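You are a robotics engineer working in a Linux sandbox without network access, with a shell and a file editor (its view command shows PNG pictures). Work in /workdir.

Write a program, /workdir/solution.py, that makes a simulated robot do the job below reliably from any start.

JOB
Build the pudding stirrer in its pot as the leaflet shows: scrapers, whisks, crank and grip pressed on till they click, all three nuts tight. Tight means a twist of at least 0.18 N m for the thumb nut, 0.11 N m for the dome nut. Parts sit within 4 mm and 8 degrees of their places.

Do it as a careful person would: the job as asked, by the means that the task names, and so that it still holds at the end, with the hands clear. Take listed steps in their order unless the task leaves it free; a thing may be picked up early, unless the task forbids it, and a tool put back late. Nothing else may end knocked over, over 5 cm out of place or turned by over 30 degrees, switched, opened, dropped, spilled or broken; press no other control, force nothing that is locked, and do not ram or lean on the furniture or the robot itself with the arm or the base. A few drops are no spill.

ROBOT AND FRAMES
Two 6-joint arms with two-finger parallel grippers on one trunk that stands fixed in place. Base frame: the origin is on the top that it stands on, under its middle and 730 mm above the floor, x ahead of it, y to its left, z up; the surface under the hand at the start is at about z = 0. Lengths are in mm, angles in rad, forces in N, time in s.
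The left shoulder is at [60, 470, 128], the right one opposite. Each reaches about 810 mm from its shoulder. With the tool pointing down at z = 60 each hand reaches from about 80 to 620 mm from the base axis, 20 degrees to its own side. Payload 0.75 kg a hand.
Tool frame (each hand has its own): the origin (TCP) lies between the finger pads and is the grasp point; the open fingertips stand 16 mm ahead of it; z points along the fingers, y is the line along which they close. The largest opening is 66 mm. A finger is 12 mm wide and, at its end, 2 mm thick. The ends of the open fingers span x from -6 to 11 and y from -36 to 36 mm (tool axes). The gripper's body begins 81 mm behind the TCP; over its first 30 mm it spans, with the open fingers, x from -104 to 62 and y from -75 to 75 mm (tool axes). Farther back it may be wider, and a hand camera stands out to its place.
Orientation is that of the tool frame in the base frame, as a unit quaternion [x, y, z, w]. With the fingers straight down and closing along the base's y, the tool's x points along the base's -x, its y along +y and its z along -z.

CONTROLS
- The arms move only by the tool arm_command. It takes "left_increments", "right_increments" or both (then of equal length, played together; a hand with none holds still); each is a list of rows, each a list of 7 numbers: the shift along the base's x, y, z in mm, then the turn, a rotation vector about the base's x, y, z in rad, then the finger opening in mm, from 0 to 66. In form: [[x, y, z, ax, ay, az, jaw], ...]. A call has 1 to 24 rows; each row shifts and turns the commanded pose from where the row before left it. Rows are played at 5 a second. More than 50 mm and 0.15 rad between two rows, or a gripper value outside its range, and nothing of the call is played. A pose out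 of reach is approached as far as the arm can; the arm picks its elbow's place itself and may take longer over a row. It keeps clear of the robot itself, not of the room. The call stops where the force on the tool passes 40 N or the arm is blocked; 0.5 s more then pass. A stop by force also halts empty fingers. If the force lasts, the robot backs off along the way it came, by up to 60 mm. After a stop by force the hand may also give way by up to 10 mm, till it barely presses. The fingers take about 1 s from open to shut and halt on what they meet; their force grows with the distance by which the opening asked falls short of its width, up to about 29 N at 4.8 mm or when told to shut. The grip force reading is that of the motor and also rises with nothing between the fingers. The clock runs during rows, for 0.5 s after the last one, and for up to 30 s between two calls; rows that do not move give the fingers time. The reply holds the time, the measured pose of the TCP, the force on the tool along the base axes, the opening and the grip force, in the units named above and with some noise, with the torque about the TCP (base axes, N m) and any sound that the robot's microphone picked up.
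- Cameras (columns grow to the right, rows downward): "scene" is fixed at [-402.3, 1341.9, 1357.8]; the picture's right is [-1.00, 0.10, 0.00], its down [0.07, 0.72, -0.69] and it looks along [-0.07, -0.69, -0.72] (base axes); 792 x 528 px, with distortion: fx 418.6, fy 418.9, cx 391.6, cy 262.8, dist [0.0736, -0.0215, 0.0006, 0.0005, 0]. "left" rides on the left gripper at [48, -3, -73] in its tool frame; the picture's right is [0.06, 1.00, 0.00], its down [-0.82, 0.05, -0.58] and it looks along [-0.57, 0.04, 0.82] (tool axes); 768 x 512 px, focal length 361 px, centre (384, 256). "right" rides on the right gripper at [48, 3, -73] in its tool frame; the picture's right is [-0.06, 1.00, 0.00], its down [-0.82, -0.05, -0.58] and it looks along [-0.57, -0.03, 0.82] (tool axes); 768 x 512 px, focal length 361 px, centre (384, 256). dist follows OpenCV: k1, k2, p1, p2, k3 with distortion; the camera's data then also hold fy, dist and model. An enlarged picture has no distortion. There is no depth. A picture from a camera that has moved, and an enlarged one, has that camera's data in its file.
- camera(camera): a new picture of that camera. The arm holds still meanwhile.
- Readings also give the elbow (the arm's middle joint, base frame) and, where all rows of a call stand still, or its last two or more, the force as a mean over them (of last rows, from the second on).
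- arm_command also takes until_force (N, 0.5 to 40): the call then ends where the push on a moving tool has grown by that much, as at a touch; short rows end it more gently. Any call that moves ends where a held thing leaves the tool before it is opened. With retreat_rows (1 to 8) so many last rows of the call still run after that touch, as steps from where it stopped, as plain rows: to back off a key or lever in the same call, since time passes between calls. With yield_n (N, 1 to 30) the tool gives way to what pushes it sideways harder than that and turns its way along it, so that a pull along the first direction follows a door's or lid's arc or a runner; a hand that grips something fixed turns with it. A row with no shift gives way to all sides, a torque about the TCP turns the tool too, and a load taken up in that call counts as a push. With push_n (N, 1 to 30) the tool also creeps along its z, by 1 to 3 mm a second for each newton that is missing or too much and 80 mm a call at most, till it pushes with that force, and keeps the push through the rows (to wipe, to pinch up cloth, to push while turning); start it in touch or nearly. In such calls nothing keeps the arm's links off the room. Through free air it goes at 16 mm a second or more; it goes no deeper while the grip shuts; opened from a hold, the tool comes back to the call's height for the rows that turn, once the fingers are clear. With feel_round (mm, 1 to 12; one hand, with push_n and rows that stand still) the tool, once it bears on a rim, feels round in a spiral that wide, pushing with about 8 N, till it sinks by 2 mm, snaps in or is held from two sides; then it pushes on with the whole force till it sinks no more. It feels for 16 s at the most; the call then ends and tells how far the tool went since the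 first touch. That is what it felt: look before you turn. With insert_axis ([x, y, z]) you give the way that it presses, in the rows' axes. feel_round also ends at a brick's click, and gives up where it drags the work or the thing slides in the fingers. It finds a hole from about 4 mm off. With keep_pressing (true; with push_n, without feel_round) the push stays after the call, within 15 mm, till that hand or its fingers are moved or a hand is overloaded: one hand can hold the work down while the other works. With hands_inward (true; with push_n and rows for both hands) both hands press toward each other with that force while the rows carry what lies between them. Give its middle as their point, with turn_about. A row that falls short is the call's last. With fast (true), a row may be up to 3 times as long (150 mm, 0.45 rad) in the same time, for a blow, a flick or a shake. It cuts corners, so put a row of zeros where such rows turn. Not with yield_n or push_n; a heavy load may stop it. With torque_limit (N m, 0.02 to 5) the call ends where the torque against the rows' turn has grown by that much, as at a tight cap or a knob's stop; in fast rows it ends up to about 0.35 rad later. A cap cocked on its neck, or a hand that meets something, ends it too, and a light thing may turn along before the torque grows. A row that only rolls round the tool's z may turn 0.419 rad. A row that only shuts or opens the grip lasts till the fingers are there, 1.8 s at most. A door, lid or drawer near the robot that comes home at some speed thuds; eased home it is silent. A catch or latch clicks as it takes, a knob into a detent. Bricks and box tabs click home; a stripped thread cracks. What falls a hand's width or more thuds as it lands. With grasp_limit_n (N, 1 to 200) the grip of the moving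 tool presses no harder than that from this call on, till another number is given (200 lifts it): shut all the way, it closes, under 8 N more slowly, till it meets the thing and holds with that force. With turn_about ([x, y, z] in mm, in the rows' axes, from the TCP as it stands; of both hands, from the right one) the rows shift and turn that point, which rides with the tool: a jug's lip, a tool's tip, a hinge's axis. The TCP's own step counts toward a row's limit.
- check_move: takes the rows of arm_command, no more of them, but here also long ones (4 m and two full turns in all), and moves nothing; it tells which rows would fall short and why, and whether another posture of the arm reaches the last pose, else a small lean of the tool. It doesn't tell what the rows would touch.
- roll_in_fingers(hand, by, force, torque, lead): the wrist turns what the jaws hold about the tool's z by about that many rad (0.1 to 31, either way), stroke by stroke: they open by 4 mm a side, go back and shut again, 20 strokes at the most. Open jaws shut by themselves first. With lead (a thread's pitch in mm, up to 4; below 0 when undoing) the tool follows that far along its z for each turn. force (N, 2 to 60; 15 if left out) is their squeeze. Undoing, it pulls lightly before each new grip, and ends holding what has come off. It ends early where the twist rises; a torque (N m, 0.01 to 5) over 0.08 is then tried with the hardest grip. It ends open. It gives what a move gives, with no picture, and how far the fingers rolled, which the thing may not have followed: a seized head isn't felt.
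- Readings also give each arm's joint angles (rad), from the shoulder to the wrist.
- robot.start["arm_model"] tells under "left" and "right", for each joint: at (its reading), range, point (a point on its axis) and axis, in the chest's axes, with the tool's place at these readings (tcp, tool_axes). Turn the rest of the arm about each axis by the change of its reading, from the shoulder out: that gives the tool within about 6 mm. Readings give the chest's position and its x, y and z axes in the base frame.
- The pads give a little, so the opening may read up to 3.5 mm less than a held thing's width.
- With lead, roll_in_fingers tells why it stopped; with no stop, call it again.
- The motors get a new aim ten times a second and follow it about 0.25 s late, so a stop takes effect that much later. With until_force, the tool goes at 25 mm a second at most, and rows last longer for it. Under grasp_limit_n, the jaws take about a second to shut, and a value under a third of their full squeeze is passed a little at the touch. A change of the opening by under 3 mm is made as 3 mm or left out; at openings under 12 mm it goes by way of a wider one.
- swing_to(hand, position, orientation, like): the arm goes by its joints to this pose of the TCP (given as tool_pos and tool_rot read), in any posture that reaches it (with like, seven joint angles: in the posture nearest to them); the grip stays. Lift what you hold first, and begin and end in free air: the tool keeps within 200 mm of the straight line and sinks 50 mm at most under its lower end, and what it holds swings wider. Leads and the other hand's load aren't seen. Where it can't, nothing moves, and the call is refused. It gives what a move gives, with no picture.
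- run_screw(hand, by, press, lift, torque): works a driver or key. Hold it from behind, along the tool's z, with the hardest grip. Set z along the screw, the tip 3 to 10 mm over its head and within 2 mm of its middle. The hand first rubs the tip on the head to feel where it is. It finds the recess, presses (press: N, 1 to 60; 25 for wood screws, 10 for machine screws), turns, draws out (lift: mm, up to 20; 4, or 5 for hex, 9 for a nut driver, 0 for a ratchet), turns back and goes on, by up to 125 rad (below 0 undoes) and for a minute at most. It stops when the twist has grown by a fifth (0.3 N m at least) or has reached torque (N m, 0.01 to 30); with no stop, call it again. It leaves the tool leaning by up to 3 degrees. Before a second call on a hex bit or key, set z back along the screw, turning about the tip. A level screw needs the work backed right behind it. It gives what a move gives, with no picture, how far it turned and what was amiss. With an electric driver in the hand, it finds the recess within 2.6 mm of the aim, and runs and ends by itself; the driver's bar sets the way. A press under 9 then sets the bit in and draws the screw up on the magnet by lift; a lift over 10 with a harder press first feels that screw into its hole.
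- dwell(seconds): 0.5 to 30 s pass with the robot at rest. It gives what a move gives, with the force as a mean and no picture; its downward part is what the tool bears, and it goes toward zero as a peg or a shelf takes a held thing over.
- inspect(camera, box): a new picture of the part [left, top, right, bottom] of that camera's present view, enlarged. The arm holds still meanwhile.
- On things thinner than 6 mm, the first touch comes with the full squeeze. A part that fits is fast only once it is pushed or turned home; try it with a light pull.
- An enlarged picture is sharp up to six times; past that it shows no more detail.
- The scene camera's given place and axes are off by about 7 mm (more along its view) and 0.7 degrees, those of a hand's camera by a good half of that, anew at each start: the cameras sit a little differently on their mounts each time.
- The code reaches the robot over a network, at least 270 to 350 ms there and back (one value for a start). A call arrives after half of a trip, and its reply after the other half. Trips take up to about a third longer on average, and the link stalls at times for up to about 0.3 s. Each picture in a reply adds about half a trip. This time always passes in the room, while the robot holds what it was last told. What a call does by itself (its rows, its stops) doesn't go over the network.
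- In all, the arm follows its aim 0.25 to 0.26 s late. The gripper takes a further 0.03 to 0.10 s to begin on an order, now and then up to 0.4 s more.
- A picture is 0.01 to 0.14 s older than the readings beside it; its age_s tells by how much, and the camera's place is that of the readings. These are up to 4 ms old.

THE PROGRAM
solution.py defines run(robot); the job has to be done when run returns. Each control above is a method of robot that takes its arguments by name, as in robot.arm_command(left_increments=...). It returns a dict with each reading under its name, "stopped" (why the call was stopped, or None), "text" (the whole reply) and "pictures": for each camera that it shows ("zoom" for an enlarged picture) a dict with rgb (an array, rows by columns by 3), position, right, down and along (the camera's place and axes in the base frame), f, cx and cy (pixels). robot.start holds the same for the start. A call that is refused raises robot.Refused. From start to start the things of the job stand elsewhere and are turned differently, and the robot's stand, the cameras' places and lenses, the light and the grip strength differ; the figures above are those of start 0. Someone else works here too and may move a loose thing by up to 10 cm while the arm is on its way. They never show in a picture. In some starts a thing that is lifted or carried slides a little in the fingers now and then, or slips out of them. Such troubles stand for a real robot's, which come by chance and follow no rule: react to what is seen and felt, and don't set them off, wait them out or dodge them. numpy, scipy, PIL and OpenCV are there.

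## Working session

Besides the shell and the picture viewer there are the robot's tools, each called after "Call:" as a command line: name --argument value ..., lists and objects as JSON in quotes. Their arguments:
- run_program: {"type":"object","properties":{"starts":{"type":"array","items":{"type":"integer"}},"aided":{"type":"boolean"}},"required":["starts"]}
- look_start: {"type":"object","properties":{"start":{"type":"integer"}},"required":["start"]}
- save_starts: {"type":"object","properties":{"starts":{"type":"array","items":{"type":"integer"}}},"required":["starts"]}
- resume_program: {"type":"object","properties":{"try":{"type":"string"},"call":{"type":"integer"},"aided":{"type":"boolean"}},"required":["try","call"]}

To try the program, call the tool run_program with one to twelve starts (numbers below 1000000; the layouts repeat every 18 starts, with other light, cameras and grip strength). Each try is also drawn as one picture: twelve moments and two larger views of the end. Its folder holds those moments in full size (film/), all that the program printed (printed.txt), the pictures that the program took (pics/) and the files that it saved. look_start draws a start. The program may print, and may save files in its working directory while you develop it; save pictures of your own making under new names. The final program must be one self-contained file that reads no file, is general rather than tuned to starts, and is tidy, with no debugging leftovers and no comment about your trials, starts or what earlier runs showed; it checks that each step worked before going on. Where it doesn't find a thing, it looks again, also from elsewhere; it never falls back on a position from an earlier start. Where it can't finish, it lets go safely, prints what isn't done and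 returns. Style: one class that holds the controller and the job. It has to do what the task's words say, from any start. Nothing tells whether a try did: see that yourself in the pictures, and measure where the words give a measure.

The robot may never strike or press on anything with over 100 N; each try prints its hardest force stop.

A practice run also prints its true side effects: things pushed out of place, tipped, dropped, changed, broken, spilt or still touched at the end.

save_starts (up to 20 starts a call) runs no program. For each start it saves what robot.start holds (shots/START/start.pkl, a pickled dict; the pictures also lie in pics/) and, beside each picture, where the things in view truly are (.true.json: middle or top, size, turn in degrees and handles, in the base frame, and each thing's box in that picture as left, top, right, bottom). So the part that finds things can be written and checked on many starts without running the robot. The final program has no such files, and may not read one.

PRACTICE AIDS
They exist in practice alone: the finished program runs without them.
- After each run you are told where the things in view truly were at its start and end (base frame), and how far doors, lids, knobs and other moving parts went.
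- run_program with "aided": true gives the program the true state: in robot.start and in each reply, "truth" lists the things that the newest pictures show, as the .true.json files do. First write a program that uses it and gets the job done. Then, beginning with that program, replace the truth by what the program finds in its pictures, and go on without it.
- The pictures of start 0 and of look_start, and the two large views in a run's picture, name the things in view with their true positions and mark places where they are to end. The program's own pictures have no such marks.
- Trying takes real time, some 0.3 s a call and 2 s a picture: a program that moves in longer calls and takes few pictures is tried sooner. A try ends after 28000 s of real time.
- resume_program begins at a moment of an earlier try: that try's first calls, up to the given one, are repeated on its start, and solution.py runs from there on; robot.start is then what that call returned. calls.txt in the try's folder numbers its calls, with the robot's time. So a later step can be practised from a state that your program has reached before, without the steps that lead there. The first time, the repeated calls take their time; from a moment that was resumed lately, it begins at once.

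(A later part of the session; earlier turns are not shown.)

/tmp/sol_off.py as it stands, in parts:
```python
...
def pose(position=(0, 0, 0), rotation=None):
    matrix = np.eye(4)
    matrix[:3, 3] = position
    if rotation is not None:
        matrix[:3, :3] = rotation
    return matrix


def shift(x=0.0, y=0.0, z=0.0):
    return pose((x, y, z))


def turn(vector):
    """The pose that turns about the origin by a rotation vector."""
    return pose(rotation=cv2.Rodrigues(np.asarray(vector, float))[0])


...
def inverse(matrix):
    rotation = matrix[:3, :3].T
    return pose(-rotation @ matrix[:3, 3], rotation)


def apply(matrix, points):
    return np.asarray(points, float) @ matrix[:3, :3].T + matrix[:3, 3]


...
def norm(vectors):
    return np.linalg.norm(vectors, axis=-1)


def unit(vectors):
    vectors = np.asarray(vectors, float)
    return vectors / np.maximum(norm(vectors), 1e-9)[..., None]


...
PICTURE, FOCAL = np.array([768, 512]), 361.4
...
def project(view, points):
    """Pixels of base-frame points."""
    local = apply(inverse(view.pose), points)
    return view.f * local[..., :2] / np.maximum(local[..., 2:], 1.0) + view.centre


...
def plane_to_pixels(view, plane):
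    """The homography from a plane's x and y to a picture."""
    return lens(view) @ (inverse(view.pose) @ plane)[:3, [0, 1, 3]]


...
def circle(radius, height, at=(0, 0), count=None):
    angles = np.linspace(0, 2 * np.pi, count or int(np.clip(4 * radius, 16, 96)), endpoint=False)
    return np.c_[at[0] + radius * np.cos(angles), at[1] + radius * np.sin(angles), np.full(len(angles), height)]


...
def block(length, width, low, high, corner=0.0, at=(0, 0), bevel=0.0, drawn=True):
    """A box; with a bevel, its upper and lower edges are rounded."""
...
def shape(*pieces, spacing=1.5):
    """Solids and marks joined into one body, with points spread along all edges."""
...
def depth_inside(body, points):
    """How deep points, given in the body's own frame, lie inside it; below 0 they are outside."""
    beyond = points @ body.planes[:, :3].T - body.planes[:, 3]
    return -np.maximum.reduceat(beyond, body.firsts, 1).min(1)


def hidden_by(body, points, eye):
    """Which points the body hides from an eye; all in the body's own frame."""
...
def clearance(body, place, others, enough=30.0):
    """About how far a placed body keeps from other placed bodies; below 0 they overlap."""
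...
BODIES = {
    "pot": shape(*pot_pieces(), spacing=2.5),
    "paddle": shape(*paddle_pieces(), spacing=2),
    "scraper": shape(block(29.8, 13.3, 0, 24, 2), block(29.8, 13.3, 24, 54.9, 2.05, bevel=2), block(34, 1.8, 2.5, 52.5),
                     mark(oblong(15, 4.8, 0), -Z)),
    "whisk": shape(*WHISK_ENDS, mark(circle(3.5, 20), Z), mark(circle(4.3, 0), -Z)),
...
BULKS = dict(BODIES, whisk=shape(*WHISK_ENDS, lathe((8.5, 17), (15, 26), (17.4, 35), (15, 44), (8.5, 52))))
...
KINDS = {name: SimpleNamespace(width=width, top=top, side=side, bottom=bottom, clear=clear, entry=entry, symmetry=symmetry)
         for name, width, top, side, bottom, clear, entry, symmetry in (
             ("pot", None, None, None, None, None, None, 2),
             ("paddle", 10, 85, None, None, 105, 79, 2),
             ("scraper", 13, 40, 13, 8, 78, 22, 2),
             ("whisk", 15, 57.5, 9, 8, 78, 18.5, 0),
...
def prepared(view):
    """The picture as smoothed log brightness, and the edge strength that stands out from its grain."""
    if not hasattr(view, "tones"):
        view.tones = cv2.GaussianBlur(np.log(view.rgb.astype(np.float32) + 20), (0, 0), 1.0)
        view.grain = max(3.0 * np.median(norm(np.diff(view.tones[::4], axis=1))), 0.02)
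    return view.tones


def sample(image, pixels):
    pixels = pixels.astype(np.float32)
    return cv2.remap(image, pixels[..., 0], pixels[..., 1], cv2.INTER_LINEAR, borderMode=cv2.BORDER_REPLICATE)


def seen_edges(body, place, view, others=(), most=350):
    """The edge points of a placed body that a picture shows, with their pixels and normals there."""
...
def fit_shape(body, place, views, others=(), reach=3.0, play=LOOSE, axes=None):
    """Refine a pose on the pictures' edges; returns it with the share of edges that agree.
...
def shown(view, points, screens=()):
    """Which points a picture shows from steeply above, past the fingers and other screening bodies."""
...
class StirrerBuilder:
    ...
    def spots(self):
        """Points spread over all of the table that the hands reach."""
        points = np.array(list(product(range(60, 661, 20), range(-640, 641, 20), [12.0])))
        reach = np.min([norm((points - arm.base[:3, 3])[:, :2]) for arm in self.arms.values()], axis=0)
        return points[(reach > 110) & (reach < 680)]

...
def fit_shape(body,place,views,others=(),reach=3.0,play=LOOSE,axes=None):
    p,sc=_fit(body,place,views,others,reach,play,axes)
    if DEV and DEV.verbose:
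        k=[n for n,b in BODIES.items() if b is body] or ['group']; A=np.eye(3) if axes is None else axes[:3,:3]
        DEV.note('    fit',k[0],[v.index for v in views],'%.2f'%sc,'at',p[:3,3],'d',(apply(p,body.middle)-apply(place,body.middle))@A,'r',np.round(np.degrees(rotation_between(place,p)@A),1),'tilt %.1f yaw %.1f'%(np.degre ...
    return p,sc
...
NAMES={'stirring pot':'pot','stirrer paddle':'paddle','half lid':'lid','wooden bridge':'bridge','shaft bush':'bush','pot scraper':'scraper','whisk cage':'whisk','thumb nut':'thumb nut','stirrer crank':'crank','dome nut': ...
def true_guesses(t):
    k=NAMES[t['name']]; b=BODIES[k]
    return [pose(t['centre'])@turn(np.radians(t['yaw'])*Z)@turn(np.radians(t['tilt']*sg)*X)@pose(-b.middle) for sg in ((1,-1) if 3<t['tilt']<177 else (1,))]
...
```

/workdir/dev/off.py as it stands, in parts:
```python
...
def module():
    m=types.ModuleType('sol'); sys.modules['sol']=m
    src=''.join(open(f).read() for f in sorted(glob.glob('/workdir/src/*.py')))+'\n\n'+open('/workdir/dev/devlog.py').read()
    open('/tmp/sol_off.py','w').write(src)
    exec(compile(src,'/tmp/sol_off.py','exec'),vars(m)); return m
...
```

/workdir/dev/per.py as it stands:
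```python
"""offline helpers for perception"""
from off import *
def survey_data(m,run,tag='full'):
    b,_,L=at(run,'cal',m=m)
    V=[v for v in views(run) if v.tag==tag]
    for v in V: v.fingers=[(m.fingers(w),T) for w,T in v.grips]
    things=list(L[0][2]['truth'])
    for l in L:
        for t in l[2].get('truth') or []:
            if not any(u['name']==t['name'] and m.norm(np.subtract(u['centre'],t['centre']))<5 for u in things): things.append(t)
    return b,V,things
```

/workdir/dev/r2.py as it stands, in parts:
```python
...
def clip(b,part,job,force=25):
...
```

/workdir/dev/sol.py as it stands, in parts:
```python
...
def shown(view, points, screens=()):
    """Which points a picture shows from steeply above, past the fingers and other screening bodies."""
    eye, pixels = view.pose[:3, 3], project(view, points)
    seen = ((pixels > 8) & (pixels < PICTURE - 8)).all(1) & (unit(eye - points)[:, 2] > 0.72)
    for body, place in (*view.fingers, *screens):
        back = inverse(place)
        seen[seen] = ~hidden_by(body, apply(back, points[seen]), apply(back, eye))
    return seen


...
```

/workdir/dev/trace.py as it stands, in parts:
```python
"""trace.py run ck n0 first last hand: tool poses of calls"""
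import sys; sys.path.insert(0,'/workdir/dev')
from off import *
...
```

View /workdir/pics/f.png

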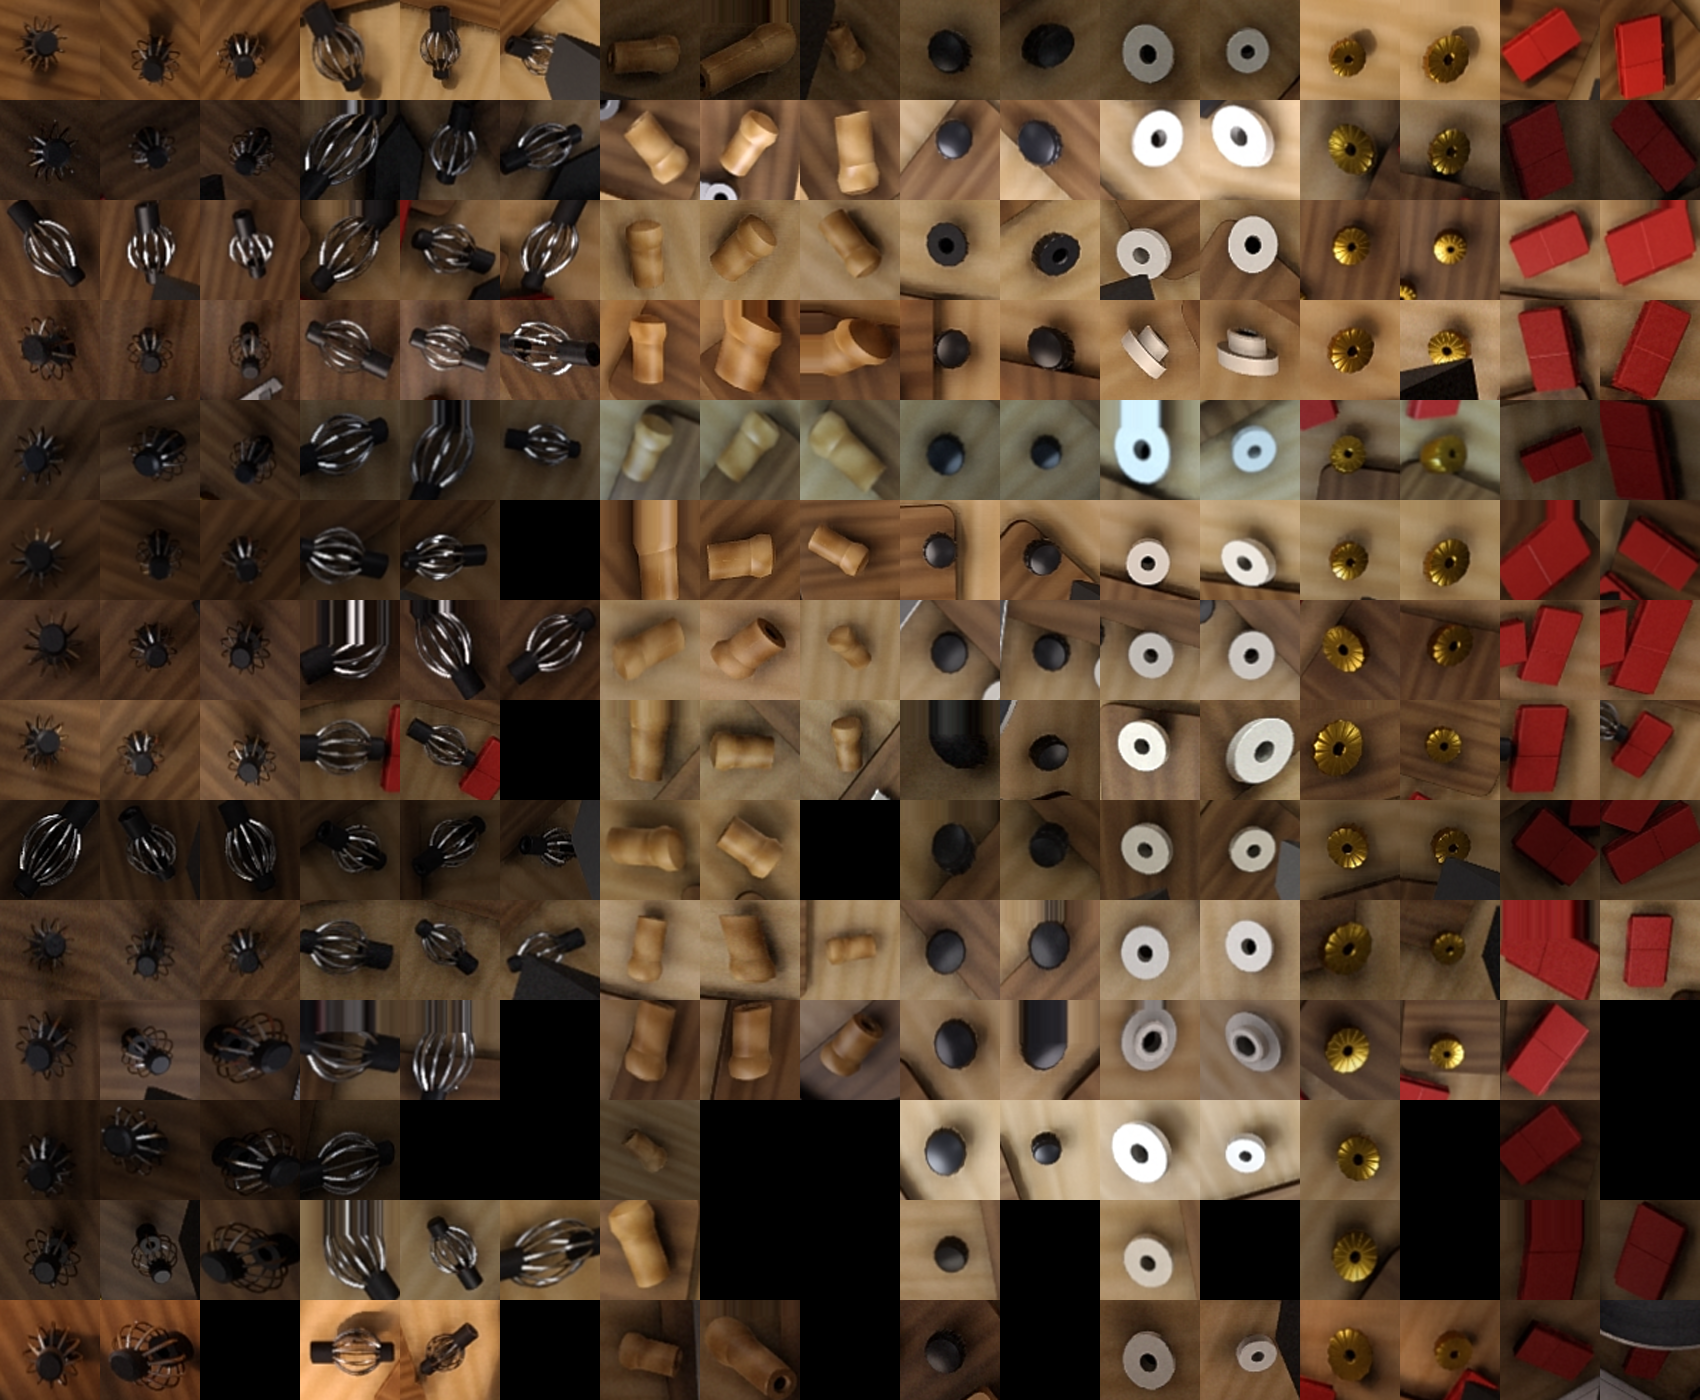

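```bash
cd /workdir && cat > /tmp/a.py <<'E'
import sys,time; sys.path.insert(0,'/workdir/dev')
from per import *
import collections
m=module(); D=collections.defaultdict(list); rng=np.random.default_rng(0); TR={}
def tint(v):
    if not hasattr(v,'tint'):
        t=np.log(cv2.GaussianBlur(v.rgb.astype(np.float32),(0,0),1.0)+4)
        v.tint=np.dstack([t[...,0]-t[...,1],t[...,1]-t[...,2],t[...,1]-cv2.medianBlur(cv2.resize(v.rgb[...,1],None,fx=.25,fy=.25,interpolation=cv2.INTER_AREA),21).repeat(4,0).repeat(4,1).astype(np.float32).__add__(4).__array_wrap__(np.log(cv2.medianBlur(cv2.resize(v.rgb[...,1],None,fx=.25,fy=.25,interpolation=cv2.INTER_AREA),21).repeat(4,0).repeat(4,1).astype(np.float32)+4))])
    return v.tint
for run in sorted(glob.glob('runs/036*'))+sorted(glob.glob('runs/035*')):
    b,V,things=survey_data(m,run); S=b.spots(); ref={}
    for h in m.HANDS:
        ref[h]=np.median(np.vstack([m.sample(tint(v),m.project(v,S[m.shown(v,S,b.fixtures)])[None])[0] for v in V if v.hand==h]),0)*(1,1,0)
    print(run[-7:],ref['left'][:2],ref['right'][:2],end='; ')
    TR[run]=[]
    for t in things:
        k=m.NAMES.get(t['name'])
        if not k: continue
        body=m.BODIES[k]; c=np.array([t['centre']],float); W=[v for v in V if m.shown(v,c,b.fixtures)[0]]
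        G=m.true_guesses(t)
        if m.KINDS[k].symmetry==0 and 20<t['tilt']<160: G=[g for a in range(12) for g in m.true_guesses(dict(t,yaw=t['yaw']+15*a))]
        if not W: continue
        p,sc=max((m.fit_shape(body,g,W[:4],(),4.) for g in G),key=lambda r:r[1]); TR[run].append((k,p,sc))
        P=rng.uniform(body.low,body.high,(4000,3)); P=P[m.depth_inside(body,P)>(2.5 if body.radius<50 else .7)][:30]
        col=np.mean([m.sample(tint(v),m.project(v,m.apply(p,P))[None])[0]-ref[v.hand] for v in W],0)
        D[k].append([*np.median(col,0),sc])
    for v in V:
        col=m.sample(tint(v),m.project(v,S[m.shown(v,S,b.fixtures)])[None])[0]-ref[v.hand]; D['wood']+= [[*c,0] for c in col]
pickle.dump(TR,open('dev/truefits.pkl','wb'))
print()
for k,v in D.items(): print('%10s'%k,*[np.percentile(np.array(v)[:,i],[0,10,50,90,100] if k!='wood' else [2,10,50,90,98]) for i in range(4)])
E
timeout 570 python3 /tmp/a.py
```

```text
start19 [0.31 0.48] [0.26 0.45]; start27 [0.28 0.35] [0.19 0.27]; start28 [0.32 0.4 ] [0.23 0.35]; start29 [0.34 0.43] [0.35 0.44]; start30 [0.25 0.33] [0.04 0.2 ]; start31 [0.28 0.39] [0.23 0.33]; start32 [0.28 0.35] [0.18 0.28]; start33 [0.25 0.35] [0.18 0.33]; start34 [0.28 0.41] [0.22 0.41]; start35 [0.25 0.35] [0.17 0.26]; _start0 [0.22 0.29] [0.23 0.29]; _start1 [0.26 0.36] [0.15 0.22]; _start2 [0.28 0.36] [0.21 0.34]; _start3 [0.38 0.46] [0.33 0.41]; _start4 [0.29 0.37] [0.23 0.29]; _start5 [0.19 0.25] [0.2  0.29]; _start6 [0.29 0.42] [0.28 0.41]; _start7 [0.19 0.25] [0.19 0.23]; _start8 [0.32 0.43] [0.23 0.33]; 
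       pot [-0.25 -0.23 -0.19 -0.14 -0.13] [-0.38 -0.37 -0.33 -0.27 -0.24] [-0.28 -0.21 -0.1   0.01  0.18] [0.51 0.54 0.66 0.7  0.71]
    paddle [-0.22 -0.2  -0.16 -0.04 -0.01] [-0.39 -0.37 -0.31 -0.2  -0.16] [-0.4  -0.15  0.3   0.48  0.79] [0.54 0.6  0.68 0.72 0.73]
       lid [-0.22 -0.21 -0.18 -0.15 -0.14] [-0.36 -0.34 -0.29 -0.24 -0.22] [-0.24 -0.01  0.2   0.45  0.53] [0.46 0.73 0.8  0.87 0.88]
    bridge [0.01 0.02 0.04 0.07 0.09] [0.01 0.05 0.07 0.13 0.14] [0.15 0.17 0.26 0.32 0.33] [0.67 0.74 0.81 0.83 0.85]
      bush [-0.24 -0.21 -0.17 -0.15 -0.14] [-0.36 -0.33 -0.27 -0.23 -0.21] [-0.14  0.08  0.38  0.68  1.02] [0.37 0.54 0.74 0.83 0.86]
   scraper [0.61 0.93 1.12 1.3  1.33] [-0.35 -0.33 -0.28 -0.24 -0.21] [-0.95 -0.86 -0.52 -0.25 -0.19] [0.45 0.54 0.66 0.78 0.83]
     whisk [-0.25 -0.21 -0.16 -0.06  0.  ] [-0.46 -0.41 -0.33 -0.25 -0.15] [-1.35 -1.16 -0.68 -0.38 -0.16] [0.44 0.51 0.6  0.7  0.73]
 thumb nut [-0.15  0.    0.09  0.14  0.2 ] [-0.19  0.64  0.87  1.01  1.13] [-0.98 -0.55 -0.06  0.32  0.48] [0.23 0.45 0.78 0.87 0.91]
     crank [-0.23 -0.21 -0.18 -0.16 -0.08] [-0.42 -0.37 -0.32 -0.25 -0.25] [-0.28  0.13  0.38  0.62  0.77] [0.39 0.59 0.71 0.75 0.79]
      grip [-0.    0.03  0.08  0.13  0.19] [0.1  0.11 0.18 0.24 0.31] [-0.17 -0.16  0.12  0.39  0.57] [0.36 0.45 0.61 0.68 0.73]
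  dome nut [-0.21 -0.19 -0.16 -0.13  0.01] [-0.44 -0.39 -0.36 -0.28 -0.16] [-1.48 -1.23 -0.97 -0.75 -0.63] [0.43 0.63 0.79 0.84 0.87]
      wood [-0.25 -0.16  0.    0.11  0.19] [-0.39 -0.29  0.    0.11  0.19] [-0.78 -0.24  0.01  0.17  0.7 ] [0. 0. 0. 0. 0.]
```

```bash
cd /workdir && cat > src/35_finding.py <<'E'
# ---------------------------------------------------------------- finding shapes in overviews

CELL, LAYER, LAYERS = 2.5, 5.0, 28


def shown(view, points, screens=()):
    """Which points a picture shows from steeply above, past the fingers and other screening bodies."""
    eye, pixels = view.pose[:3, 3], project(view, points)
    seen = ((pixels > 3) & (pixels < PICTURE - 3)).all(1) & (unit(eye - points)[:, 2] > 0.72)
    for body, place in (*view.fingers, *screens):
        back = inverse(place)
        seen[seen] = ~hidden_by(body, apply(back, points[seen]), apply(back, eye))
    return seen


def tints(view, table):
    """A picture as red over green and green over blue, both against the table's wood, and as lightness against
    each spot's surroundings; all three are logarithms."""
    red, green, blue = cv2.split(np.log(cv2.GaussianBlur(view.rgb.astype(np.float32), (0, 0), 1.0) + 4))
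    around = cv2.resize(cv2.medianBlur(np.ascontiguousarray(view.rgb[2::4, 2::4, 1]), 21), tuple(PICTURE))
    picture = cv2.merge([red - green, green - blue, green - np.log(around + np.float32(4))])
    wood = np.median(sample(picture, project(view, table[shown(view, table)])[None])[0], axis=0)
    return picture - wood * np.float32([1, 1, 0])


def laid_flat(view, table, screens):
    """A picture laid flat on the table round the spot under the camera: where it shows that, its edges, its tints.

    An edge is a complex number: its strength, and twice the angle of its normal.
    """
    half, eye = 160, view.pose[:3, 3]
    plane = pose((*(eye[:2] - half * CELL), 0)) @ np.diag([CELL / 2, CELL / 2, 1, 1])
    tones, colours = (cv2.warpPerspective(picture, plane_to_pixels(view, plane), (4 * half, 4 * half),
                                          flags=cv2.INTER_LINEAR | cv2.WARP_INVERSE_MAP, borderMode=cv2.BORDER_REPLICATE)
                      for picture in (prepared(view), tints(view, table)))
    coarse = np.mgrid[:half // 2, :half // 2, :1].T.reshape(-1, 3) * 8 + (3, 3, 12)
    seen = ndimage.binary_erosion(shown(view, apply(plane, coarse), screens).reshape(half // 2, -1))
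    seen = seen.repeat(4, 0).repeat(4, 1).astype(np.float32)
    edges = ((cv2.Sobel(tones, -1, 1, 0, scale=1 / 8) + 1j * cv2.Sobel(tones, -1, 0, 1, scale=1 / 8)) ** 2).sum(2)
    edges = ndimage.gaussian_filter(edges / (np.abs(edges) + (1.5 * view.grain) ** 2), 1.2)[::2, ::2]
    edges -= ndimage.gaussian_filter(edges * seen, 3) / (ndimage.gaussian_filter(seen, 3) + 0.01)
    return np.dstack([np.ones_like(seen), edges.real, edges.imag, colours[::2, ::2]]) * seen[..., None]


def evidence(views, spots, table, screens):
    """The level edges and the tints that pictures agree on round some spots, for each layer of height."""
    low = spots[:, :2].min(0) - 40
    size = np.ceil((spots[:, :2].max(0) + 40 - low) / CELL).astype(int)
    sums = np.zeros((LAYERS, size[1], size[0], 6), np.float32)
    for view in views:
        flat, eye = laid_flat(view, table, screens), view.pose[:3, 3]
        for layer in range(LAYERS):
            scale = eye[2] / (eye[2] - layer * LAYER)
            warp = np.c_[scale * np.eye(2), scale * (low - eye[:2]) / CELL + len(flat) / 2]
            sums[layer] += cv2.warpAffine(flat, warp, tuple(size), flags=cv2.INTER_LINEAR | cv2.WARP_INVERSE_MAP)
    count = sums[..., 0]
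    return SimpleNamespace(low=low, views=views, edges=(sums[..., 1] + 1j * sums[..., 2]) / (count + 0.5),
                           tints=sums[..., 3:] / (count[..., None] + 0.01), trust=count / (count + 0.3))


def stencil(body, rest):
    """Points that a resting body shows from above: some on its edges, their normals' headings, and some inside."""
    view = SimpleNamespace(pose=shift(z=1500) @ turn(np.pi * X), f=1500.0, centre=PICTURE / 2, fingers=[],
                           rgb=np.zeros(PICTURE[::-1]))
    edges = seen_edges(body, rest, view, most=2000)
    order = np.argsort(np.arctan2(*edges.points[:, :2].T))
    shares = np.cumsum(edges.weights[order])
    count = int(np.clip(shares[-1] / 4, 30, 90))
    chosen = order[np.searchsorted(shares, (np.arange(count) + 0.5) / count * shares[-1])]
    inside = np.random.default_rng(0).uniform(body.low, body.high, (3000, 3))
    inside = inside[np.argsort(-np.minimum(depth_inside(body, inside), 2.5), kind="stable")[:24]]
    return edges.points[chosen], -np.arctan2(edges.normals[chosen, 1], edges.normals[chosen, 0]), apply(rest, inside)


def resting(body, tilt, floor):
    """The pose of a body that lies at some tilt on a floor, with its middle over the origin."""
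    tilted = turn(tilt * X)
    return shift(*-apply(tilted, body.middle)[:2], floor - apply(tilted, body.corners)[:, 2].min()) @ tilted


def matches(field, body, looks):
    """The poses at which a body agrees with the evidence, best first, each with how well its colour agrees."""
    pad, (rows, columns) = int(body.radius / CELL) + 2, field.edges.shape[1:]

    @lru_cache(maxsize=None)
    def votes(layer, sector=None):
        if sector is None:
            off = (field.tints[layer] - looks.colour[:3]) / np.take(looks.colour, (3, 3, 4))
            values = field.trust[layer] * np.exp(-0.5 * (off ** 2).sum(2))
        else:
            values = (field.edges[layer] * np.exp(-2j * np.pi * sector / 12)).real
        return np.pad(np.round(100 * values).astype(np.int16), pad)

    def mean_vote(points, sectors):
        total = np.zeros((rows, columns), np.int16)
        for (x, y, z), sector in zip(np.round(points / (CELL, CELL, LAYER)).astype(int), sectors):
            total += votes(min(z, LAYERS - 1), sector)[pad + y:pad + y + rows, pad + x:pad + x + columns]
        return total / np.float32(100 * len(points))

    best, colours, which, places = np.zeros((rows, columns)), np.zeros((rows, columns)), np.zeros((rows, columns), int), []
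    for tilt, floor in product(looks.tilts, looks.floors):
        rest = resting(body, np.radians(tilt), floor)
        outline, normals, inside = stencil(body, rest)
        period = 2 * np.pi if tilt % 180 else looks.symmetry and 2 * np.pi / looks.symmetry
        for yaw in np.linspace(0, period, int(period * norm(outline[:, :2]).max() / 4.5) + 1, endpoint=False):
            colour = mean_vote(apply(turn(yaw * Z), inside), [None] * len(inside))
            score = mean_vote(apply(turn(yaw * Z), outline), np.round((normals + yaw) * 12 / np.pi).astype(int) % 12)
            score += looks.colour[5] * colour
            better = score > best
            best[better], colours[better], which[better] = score[better], colour[better], len(places)
            places.append(turn(yaw * Z) @ rest)
    peaks = np.argwhere((best == ndimage.maximum_filter(best, 9)) & (best > 0))
    return [(shift(*field.low + CELL * np.array([column, row])) @ places[which[row, column]], colours[row, column], best[row, column])
            for row, column in peaks[np.argsort(-best[tuple(peaks.T)])[:200]]]


E
cat > /tmp/a.py <<'E'
import sys,time; sys.path.insert(0,'/workdir/dev')
from per import *
m=module(); pi=np.pi; N=m.SimpleNamespace
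STEEL=(-.18,-.31,.15,.12,1.,.15); BLACK=(-.16,-.34,-.9,.13,.5,.4); WHITE=(-.17,-.28,.5,.1,.5,.4); RED=(1.1,-.28,-.5,.35,1,.4); BRASS=(.09,.85,0,.3,1,.4); BEECH=(.08,.18,.15,.08,.4,.4); ANY=(0,0,0,1,1,0)
L={'paddle board':([0],ANY),'bridge board':([0],ANY),'pot':([0],ANY),'paddle':([0],STEEL),'bridge':([0],ANY),'lid':([0],STEEL),'crank':([0],STEEL),'scraper':([0,90],RED),'thumb nut':([0,90],BRASS),'bush':([0,90,180],WHITE),'dome nut':([0,90,180],BLACK),'whisk':([0,90],BLACK),'grip':([0,86],BEECH)}
BO={'paddle board':m.shape(m.block(260,310,0,10,12),spacing=3),'bridge board':m.shape(m.block(280,310,0,10,12),spacing=3)}
for run in sys.argv[1:]:
    b,V,things=survey_data(m,run); S=b.spots(); t=time.time()
    F=m.evidence(V,S,S,b.fixtures); out=[]; found=[]
    for k,(tilts,col) in L.items():
        body=BO.get(k) or m.BODIES[k]
        looks=N(tilts=tilts,colour=col,symmetry=2 if k in BO else m.KINDS[k].symmetry,floors=(0,) if k in BO or k=='pot' else (0,10,18) if k=='bridge' else (0,10))
        C=m.matches(F,body,looks)[:60]; T=[t_ for t_ in things if m.NAMES.get(t_['name'],t_['name'])==k]
        if k not in BO: C=[c for c in C if m.clearance(m.BULKS[k],c[0],found,0)>-5]
        ok=[any(m.norm((m.apply(c[0],body.middle)-t_['centre'])[:2])<12 for t_ in T) for c in C]
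        r=[i for i,o in enumerate(ok) if o][:len(T)]
        if k not in BO: found+=[(m.BULKS[k],C[i][0]) for i in r]
        out.append('%s %s%s|%.0f'%(k[:6],','.join('%d:%.0f'%(i,100*C[i][2]) for i in r),'!'*(len(T)-len(r)),100*C[ok.index(False)][2]))
    print(run[-2:],'%.0fs'%(time.time()-t),' '.join(out[3:]),flush=True)
E
(ls -d runs/036*; ls -d runs/035*) | xargs -n10 -P2 python3 /tmp/a.py
```

```text
t0 12s paddle 0:27|15 bridge 0:32|18 lid 0:42,1:30|26 crank 0:37|25 scrape 0:60,1:51|39 thumb  0:56,1:53|29 bush 0:51|47 dome n 1:49|58 whisk 5:34!|38 grip 0:42|32
19 12s paddle 0:23|15 bridge 0:25|13 lid 0:37,1:34|28 crank 0:34|22 scrape 0:65,1:64|21 thumb  0:56,1:47|26 bush 0:62|33 dome n 0:53|49 whisk 0:39,2:37|37 grip 49:31|39
27 12s paddle 0:25|15 bridge 0:30|18 lid 0:49,1:48|31 crank 0:41|27 scrape 0:61,1:54|30 thumb  0:55,1:46|28 bush 0:58|50 dome n 1:59|75 whisk 1:33,2:31|44 grip 0:38|35
t1 12s paddle 0:26|19 bridge 0:34|19 lid 0:48,1:43|28 crank 0:39|27 scrape 0:53,1:49|39 thumb  0:45,1:38|27 bush 0:55|48 dome n 2:50|64 whisk 3:33,9:29|47 grip !|32
28 12s paddle 0:27|15 bridge 0:36|21 lid 0:49,1:45|27 crank 0:41|27 scrape 0:65,1:63|26 thumb  0:54,1:53|39 bush 0:72|44 dome n 2:58|77 whisk 1:37,13:30|52 grip 0:33|27
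t2 12s paddle 0:23|16 bridge 0:27|15 lid 0:48,1:46|28 crank 0:38|24 scrape 0:63,1:56|18 thumb  0:55,1:40|29 bush 0:53|40 dome n 1:52|65 whisk 1:43,2:36|44 grip 14:26|32
t3 11s paddle 0:23|16 bridge 0:27|17 lid 0:42,1:37|24 crank 0:35|22 scrape 0:52,1:45|33 thumb  0:53,1:48|22 bush 0:60|42 dome n 1:36|39 whisk 4:29!|34 grip 2:32|33
29 13s paddle 0:26|16 bridge 0:34|20 lid 0:45,1:40|27 crank 0:39|26 scrape 0:59,1:55|32 thumb  0:55,1:39|31 bush 0:40|40 dome n 2:62|74 whisk 8:30,11:29|49 grip 3:27|31
t4 11s paddle 0:23|16 bridge 0:26|17 lid 0:47,1:41|28 crank 0:36|24 scrape 0:56,1:46|43 thumb  0:48,1:45|32 bush 0:43|41 dome n 0:51|43 whisk 1:39,8:33|40 grip 11:24|32
30 11s paddle 0:26|16 bridge 0:31|17 lid 0:43,1:39|27 crank 0:37|25 scrape 0:58,1:52|31 thumb  0:59,1:47|31 bush 0:67|45 dome n 2:46|61 whisk 0:36,2:32|34 grip 0:45|33
t5 11s paddle 0:25|15 bridge 0:27|16 lid 0:41!|26 crank 0:38|23 scrape 0:54,1:36|26 thumb  0:46!|29 bush 0:65|43 dome n 0:49|44 whisk 0:40,10:31|37 grip 5:24|31
31 11s paddle 0:29|17 bridge 0:34|18 lid 0:48,1:46|30 crank 0:38|26 scrape 0:64,1:61|44 thumb  0:53,1:43|25 bush 0:75|47 dome n 1:54|61 whisk 2:35!|35 grip 2:34|37
t6 11s paddle 0:24|13 bridge 0:33|20 lid 0:42,1:42|27 crank 0:33|23 scrape 0:54,1:51|22 thumb  0:57,1:52|24 bush 0:55|38 dome n 0:50|34 whisk 1:35,4:29|42 grip 20:21|34
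32 12s paddle 0:25|15 bridge 0:35|18 lid 0:46,1:42|24 crank 0:38|27 scrape 0:61,1:59|49 thumb  0:56,1:48|34 bush 0:71|49 dome n 1:66|80 whisk 3:40,4:39|55 grip 8:31|36
t7 12s paddle 0:27|15 bridge 0:30|17 lid 0:45,1:44|26 crank 0:40|24 scrape 0:50,1:50|21 thumb  0:52!|32 bush 0:53|49 dome n 1:61|65 whisk 2:34,11:30|39 grip 0:29|27
33 13s paddle 0:29|16 bridge 0:28|19 lid 0:50,1:39|24 crank 0:36|27 scrape 0:61,1:60|38 thumb  0:52,1:49|24 bush 0:67|47 dome n 2:40|55 whisk 2:41,20:25|46 grip 8:26|36
t8 12s paddle 0:23|15 bridge 0:32|20 lid 0:47,1:33|25 crank 0:37|24 scrape 0:54,1:51|26 thumb  0:54,1:42|37 bush 0:56|47 dome n 1:43|65 whisk 3:31,25:17|47 grip 2:31|33
34 11s paddle 0:27|15 bridge 0:31|17 lid 0:45,1:34|24 crank 0:36|25 scrape 0:60,1:60|48 thumb  0:63,1:51|32 bush 0:62|45 dome n 0:63|46 whisk 4:35,6:33|42 grip 0:32|23
35 9s paddle 0:26|17 bridge 0:33|19 lid 0:49,1:48|28 crank 0:41|25 scrape 0:56,1:55|31 thumb  0:56,1:53|33 bush 0:63|52 dome n 0:59|40 whisk 1:35,2:32|48 grip 8:30|35
```

```bash
cd /workdir && cat > /tmp/a.py <<'E'
import sys,time; sys.path.insert(0,'/workdir/dev')
from per import *
m=module(); pi=np.pi; N=m.SimpleNamespace
STEEL=(-.18,-.31,.15,.12,1.,.15); BLACK=(-.16,-.34,-.9,.13,.5,.4); WHITE=(-.17,-.28,.5,.1,.5,.4); RED=(1.1,-.28,-.5,.35,1,.4); BRASS=(.09,.85,0,.3,1,.4); BEECH=(.08,.18,.15,.08,.4,.4); ANY=(0,0,0,1,1,0)
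L={'pot':([0],ANY),'paddle':([0],STEEL),'bridge':([0],ANY),'lid':([0],STEEL),'crank':([0],STEEL),'scraper':([0,90],RED),'thumb nut':([0,90],BRASS),'bush':([0,90,180],WHITE),'dome nut':([0,90,180],BLACK),'whisk':([0,90],BLACK),'grip':([0,86],BEECH)}
for run in sys.argv[1:]:
    b,V,things=survey_data(m,run); S=b.spots(); t=time.time()
    F=m.evidence(V,S,S,b.fixtures); out=[]; found=[]; ims=[]
    for k,(tilts,col) in L.items():
        body=m.BODIES[k]
        looks=N(tilts=tilts,colour=col,symmetry=m.KINDS[k].symmetry,floors=(0,) if k=='pot' else (0,10,18) if k=='bridge' else (0,10))
        inside=m.stencil(body,np.eye(4))[2]
        C=[c for c in m.matches(F,body,looks)[:80] if all((m.depth_inside(o,m.apply(m.inverse(p)@c[0],inside))>-4).mean()<.3 for o,p in found)][:14 if body.radius<40 else 4]
        T=[t_ for t_ in things if m.NAMES.get(t_['name'],t_['name'])==k]; R=[]
        for i,(p,colour,s) in enumerate(C):
            c=m.apply(p,[body.middle]); W=sorted([v for v in V if m.shown(v,c,b.fixtures+found[:1])[0]],key=lambda v:m.norm(v.pose[:3,3]-c[0]))[:5]
            q,sc=m.fit_shape(body,p,W,found[:1],4.,(10,10,3,.2,.2,.2)); R.append((sc+col[5]*colour,sc,colour,i,q,W))
        R.sort(key=lambda r:-r[0])
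        ok=[any(m.norm((m.apply(c[4],body.middle)-t_['centre'])[:2])<12 for t_ in T) for c in R]
        r=[i for i,o in enumerate(ok) if o][:len(T)]
        found+=[(m.BULKS[k],R[i][4]) for i in r]
        if k=='pot': F=m.evidence(V,S,S,b.fixtures+found)
        f=R[ok.index(False)] if False in ok else (0,0,0,0,np.eye(4),[])
        out.append('%s %s%s|%.0f'%(k[:5],','.join('%s%.0f'%('(%d)'%R[i][3] if R[i][3]>3 else '',100*R[i][0]) for i in r),'!'*(len(T)-len(r)),100*f[0]))
        if k in('bush','dome nut','whisk','grip'):
          for g in [R[r[-1]] if r else None,f]:
           for v in (g[5]+[None]*2)[:2] if g else [None]*2:
            if v is None: ims.append(np.zeros((110,110,3),np.uint8)); continue
            c=m.project(v,m.apply(g[4],body.middle)); im=cv2.resize(cv2.getRectSubPix(v.rgb,(80,80),tuple(c)),(110,110),interpolation=cv2.INTER_CUBIC)
            for u in (m.seen_edges(body,g[4],v).pixels[::2]-c)*110/80+54.5: cv2.circle(im,tuple(np.round(u).astype(int)),0,(0,255,0))
            ims.append(im)
    Image.fromarray(np.hstack(ims)).save('/tmp/row_%s.png'%run[5:])
    print(run[-2:],'%.0fs'%(time.time()-t),' '.join(out[1:]),flush=True)
E
ls -d runs/036* | xargs -n5 -P2 python3 /tmp/a.py | sort; python3 -c "
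import glob,numpy as np
from PIL import Image
Image.fromarray(np.vstack([np.array(Image.open(f)) for f in sorted(glob.glob('/tmp/row_036*'))])).save('pics/f.png')"
```

```text
19 22s paddl 76|34 bridg 77|61 lid 85,82|43 crank 78|42 scrap 117,99|47 thumb 108,95|61 bush 103|70 dome  105|88 whisk 90,89|66 grip !|67
27 22s paddl 75|38 bridg 76|68 lid 96,92|54 crank 88|52 scrap 101,94|59 thumb 113,102|62 bush 103|70 dome  103|69 whisk 80,73|56 grip 90|66
28 21s paddl 78|30 bridg 82|66 lid 98,96|54 crank 85|50 scrap 108,103|45 thumb 113,109|69 bush 112|83 dome  91|69 whisk (7)93,93|65 grip 85|55
29 23s paddl 67|30 bridg 83|70 lid 96,96|60 crank 91|59 scrap 103,100|56 thumb 108,96|61 bush 92|71 dome  99|68 whisk 76,76|60 grip (4)53|50
30 23s paddl 82|32 bridg 67|62 lid 90,89|59 crank 78|48 scrap 101,98|53 thumb 111,96|63 bush 95|76 dome  94|78 whisk 86,71|60 grip 96|65
31 22s paddl 80|40 bridg 86|69 lid 94,93|45 crank 86|60 scrap 114,110|67 thumb 108,80|66 bush 115|79 dome  104|82 whisk 82,(4)80|66 grip 63|64
32 23s paddl 76|32 bridg 79|65 lid 99,93|60 crank 84|54 scrap 105,98|69 thumb 114,110|62 bush 106|78 dome  105|75 whisk 90,89|79 grip (8)73|60
33 21s paddl 82|36 bridg 77|66 lid 97,90|60 crank 80|41 scrap 113,99|64 thumb 110,110|64 bush 103|65 dome  96|70 whisk 93,(12)82|67 grip (8)57|60
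34 22s paddl 73|33 bridg 79|65 lid 91,87|50 crank 85|42 scrap 104,97|47 thumb 119,113|64 bush 92|78 dome  112|75 whisk 95,(4)70|69 grip 86|57
35 22s paddl 76|30 bridg 83|71 lid 97,96|47 crank 83|57 scrap 95,92|55 thumb 110,106|66 bush 105|66 dome  104|73 whisk 83,81|60 grip (8)63|60
```

View /workdir/pics/f.png

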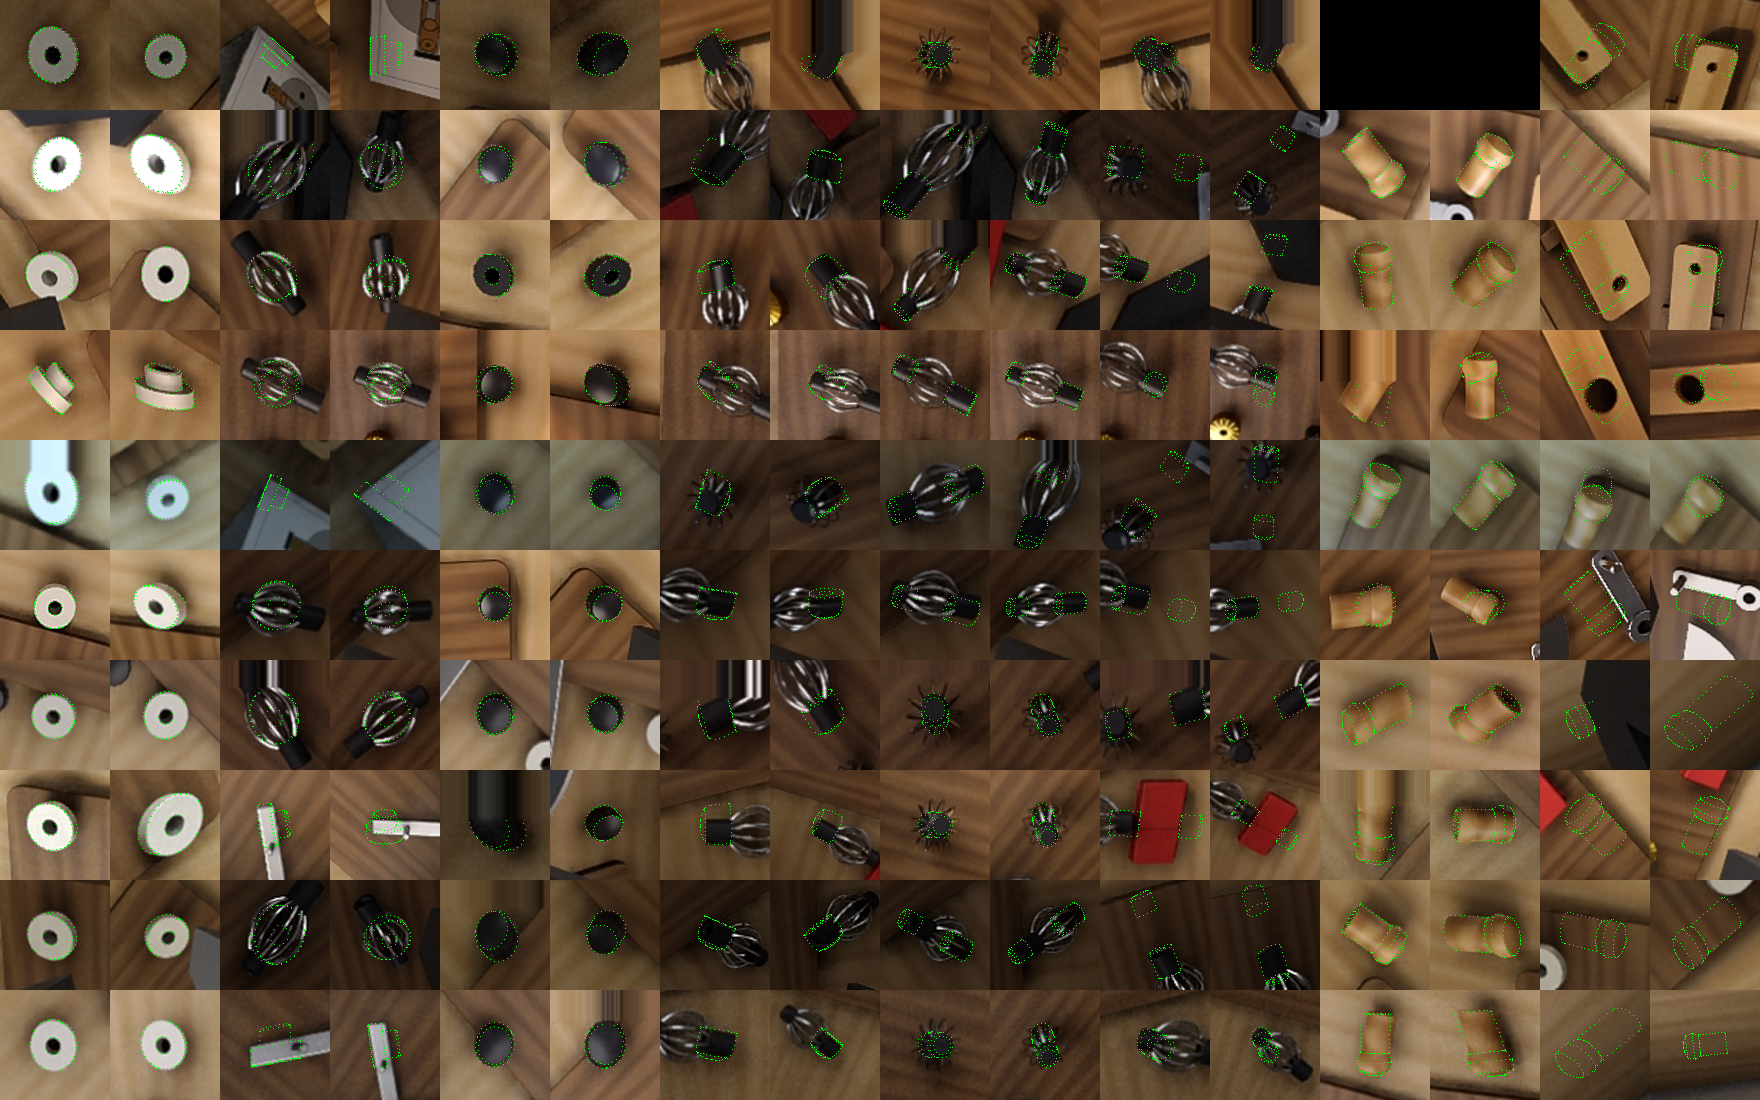

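```bash
cd /workdir && cat > /tmp/b.py <<'E'
import sys,time; sys.path.insert(0,'/workdir/dev')
from per import *
m=module(); rows=[]
for run in sys.argv[1:]:
    b,V,things=survey_data(m,run); S=b.spots(); c=[t for t in things if 'grip' in t['name']][0]['centre']
    F=m.evidence(V,np.array([[c[0]-110,c[1]-110,0],[c[0]+110,c[1]+110,0]]),S,b.fixtures); l=int(round(c[2]/5))+1
    e=F.edges[l-1]; hsv=np.dstack([(np.angle(e)%(2*np.pi))*90/np.pi,np.full(e.shape,255),np.clip(abs(e)*900,0,255)]).astype(np.uint8)
    ims=[cv2.cvtColor(hsv,cv2.COLOR_HSV2RGB)]+[np.repeat(np.clip(128+F.tints[l][...,i:i+1]*g,0,255).astype(np.uint8),3,2) for i,g in enumerate((500,400,200))]
    rows.append(cv2.resize(np.vstack(ims),None,fx=2,fy=2))
Image.fromarray(np.hstack(rows)).save('pics/f.png')
E
python3 /tmp/b.py runs/036_start{19,29,31,32,33,35,28}
```

```text
(no output)
```

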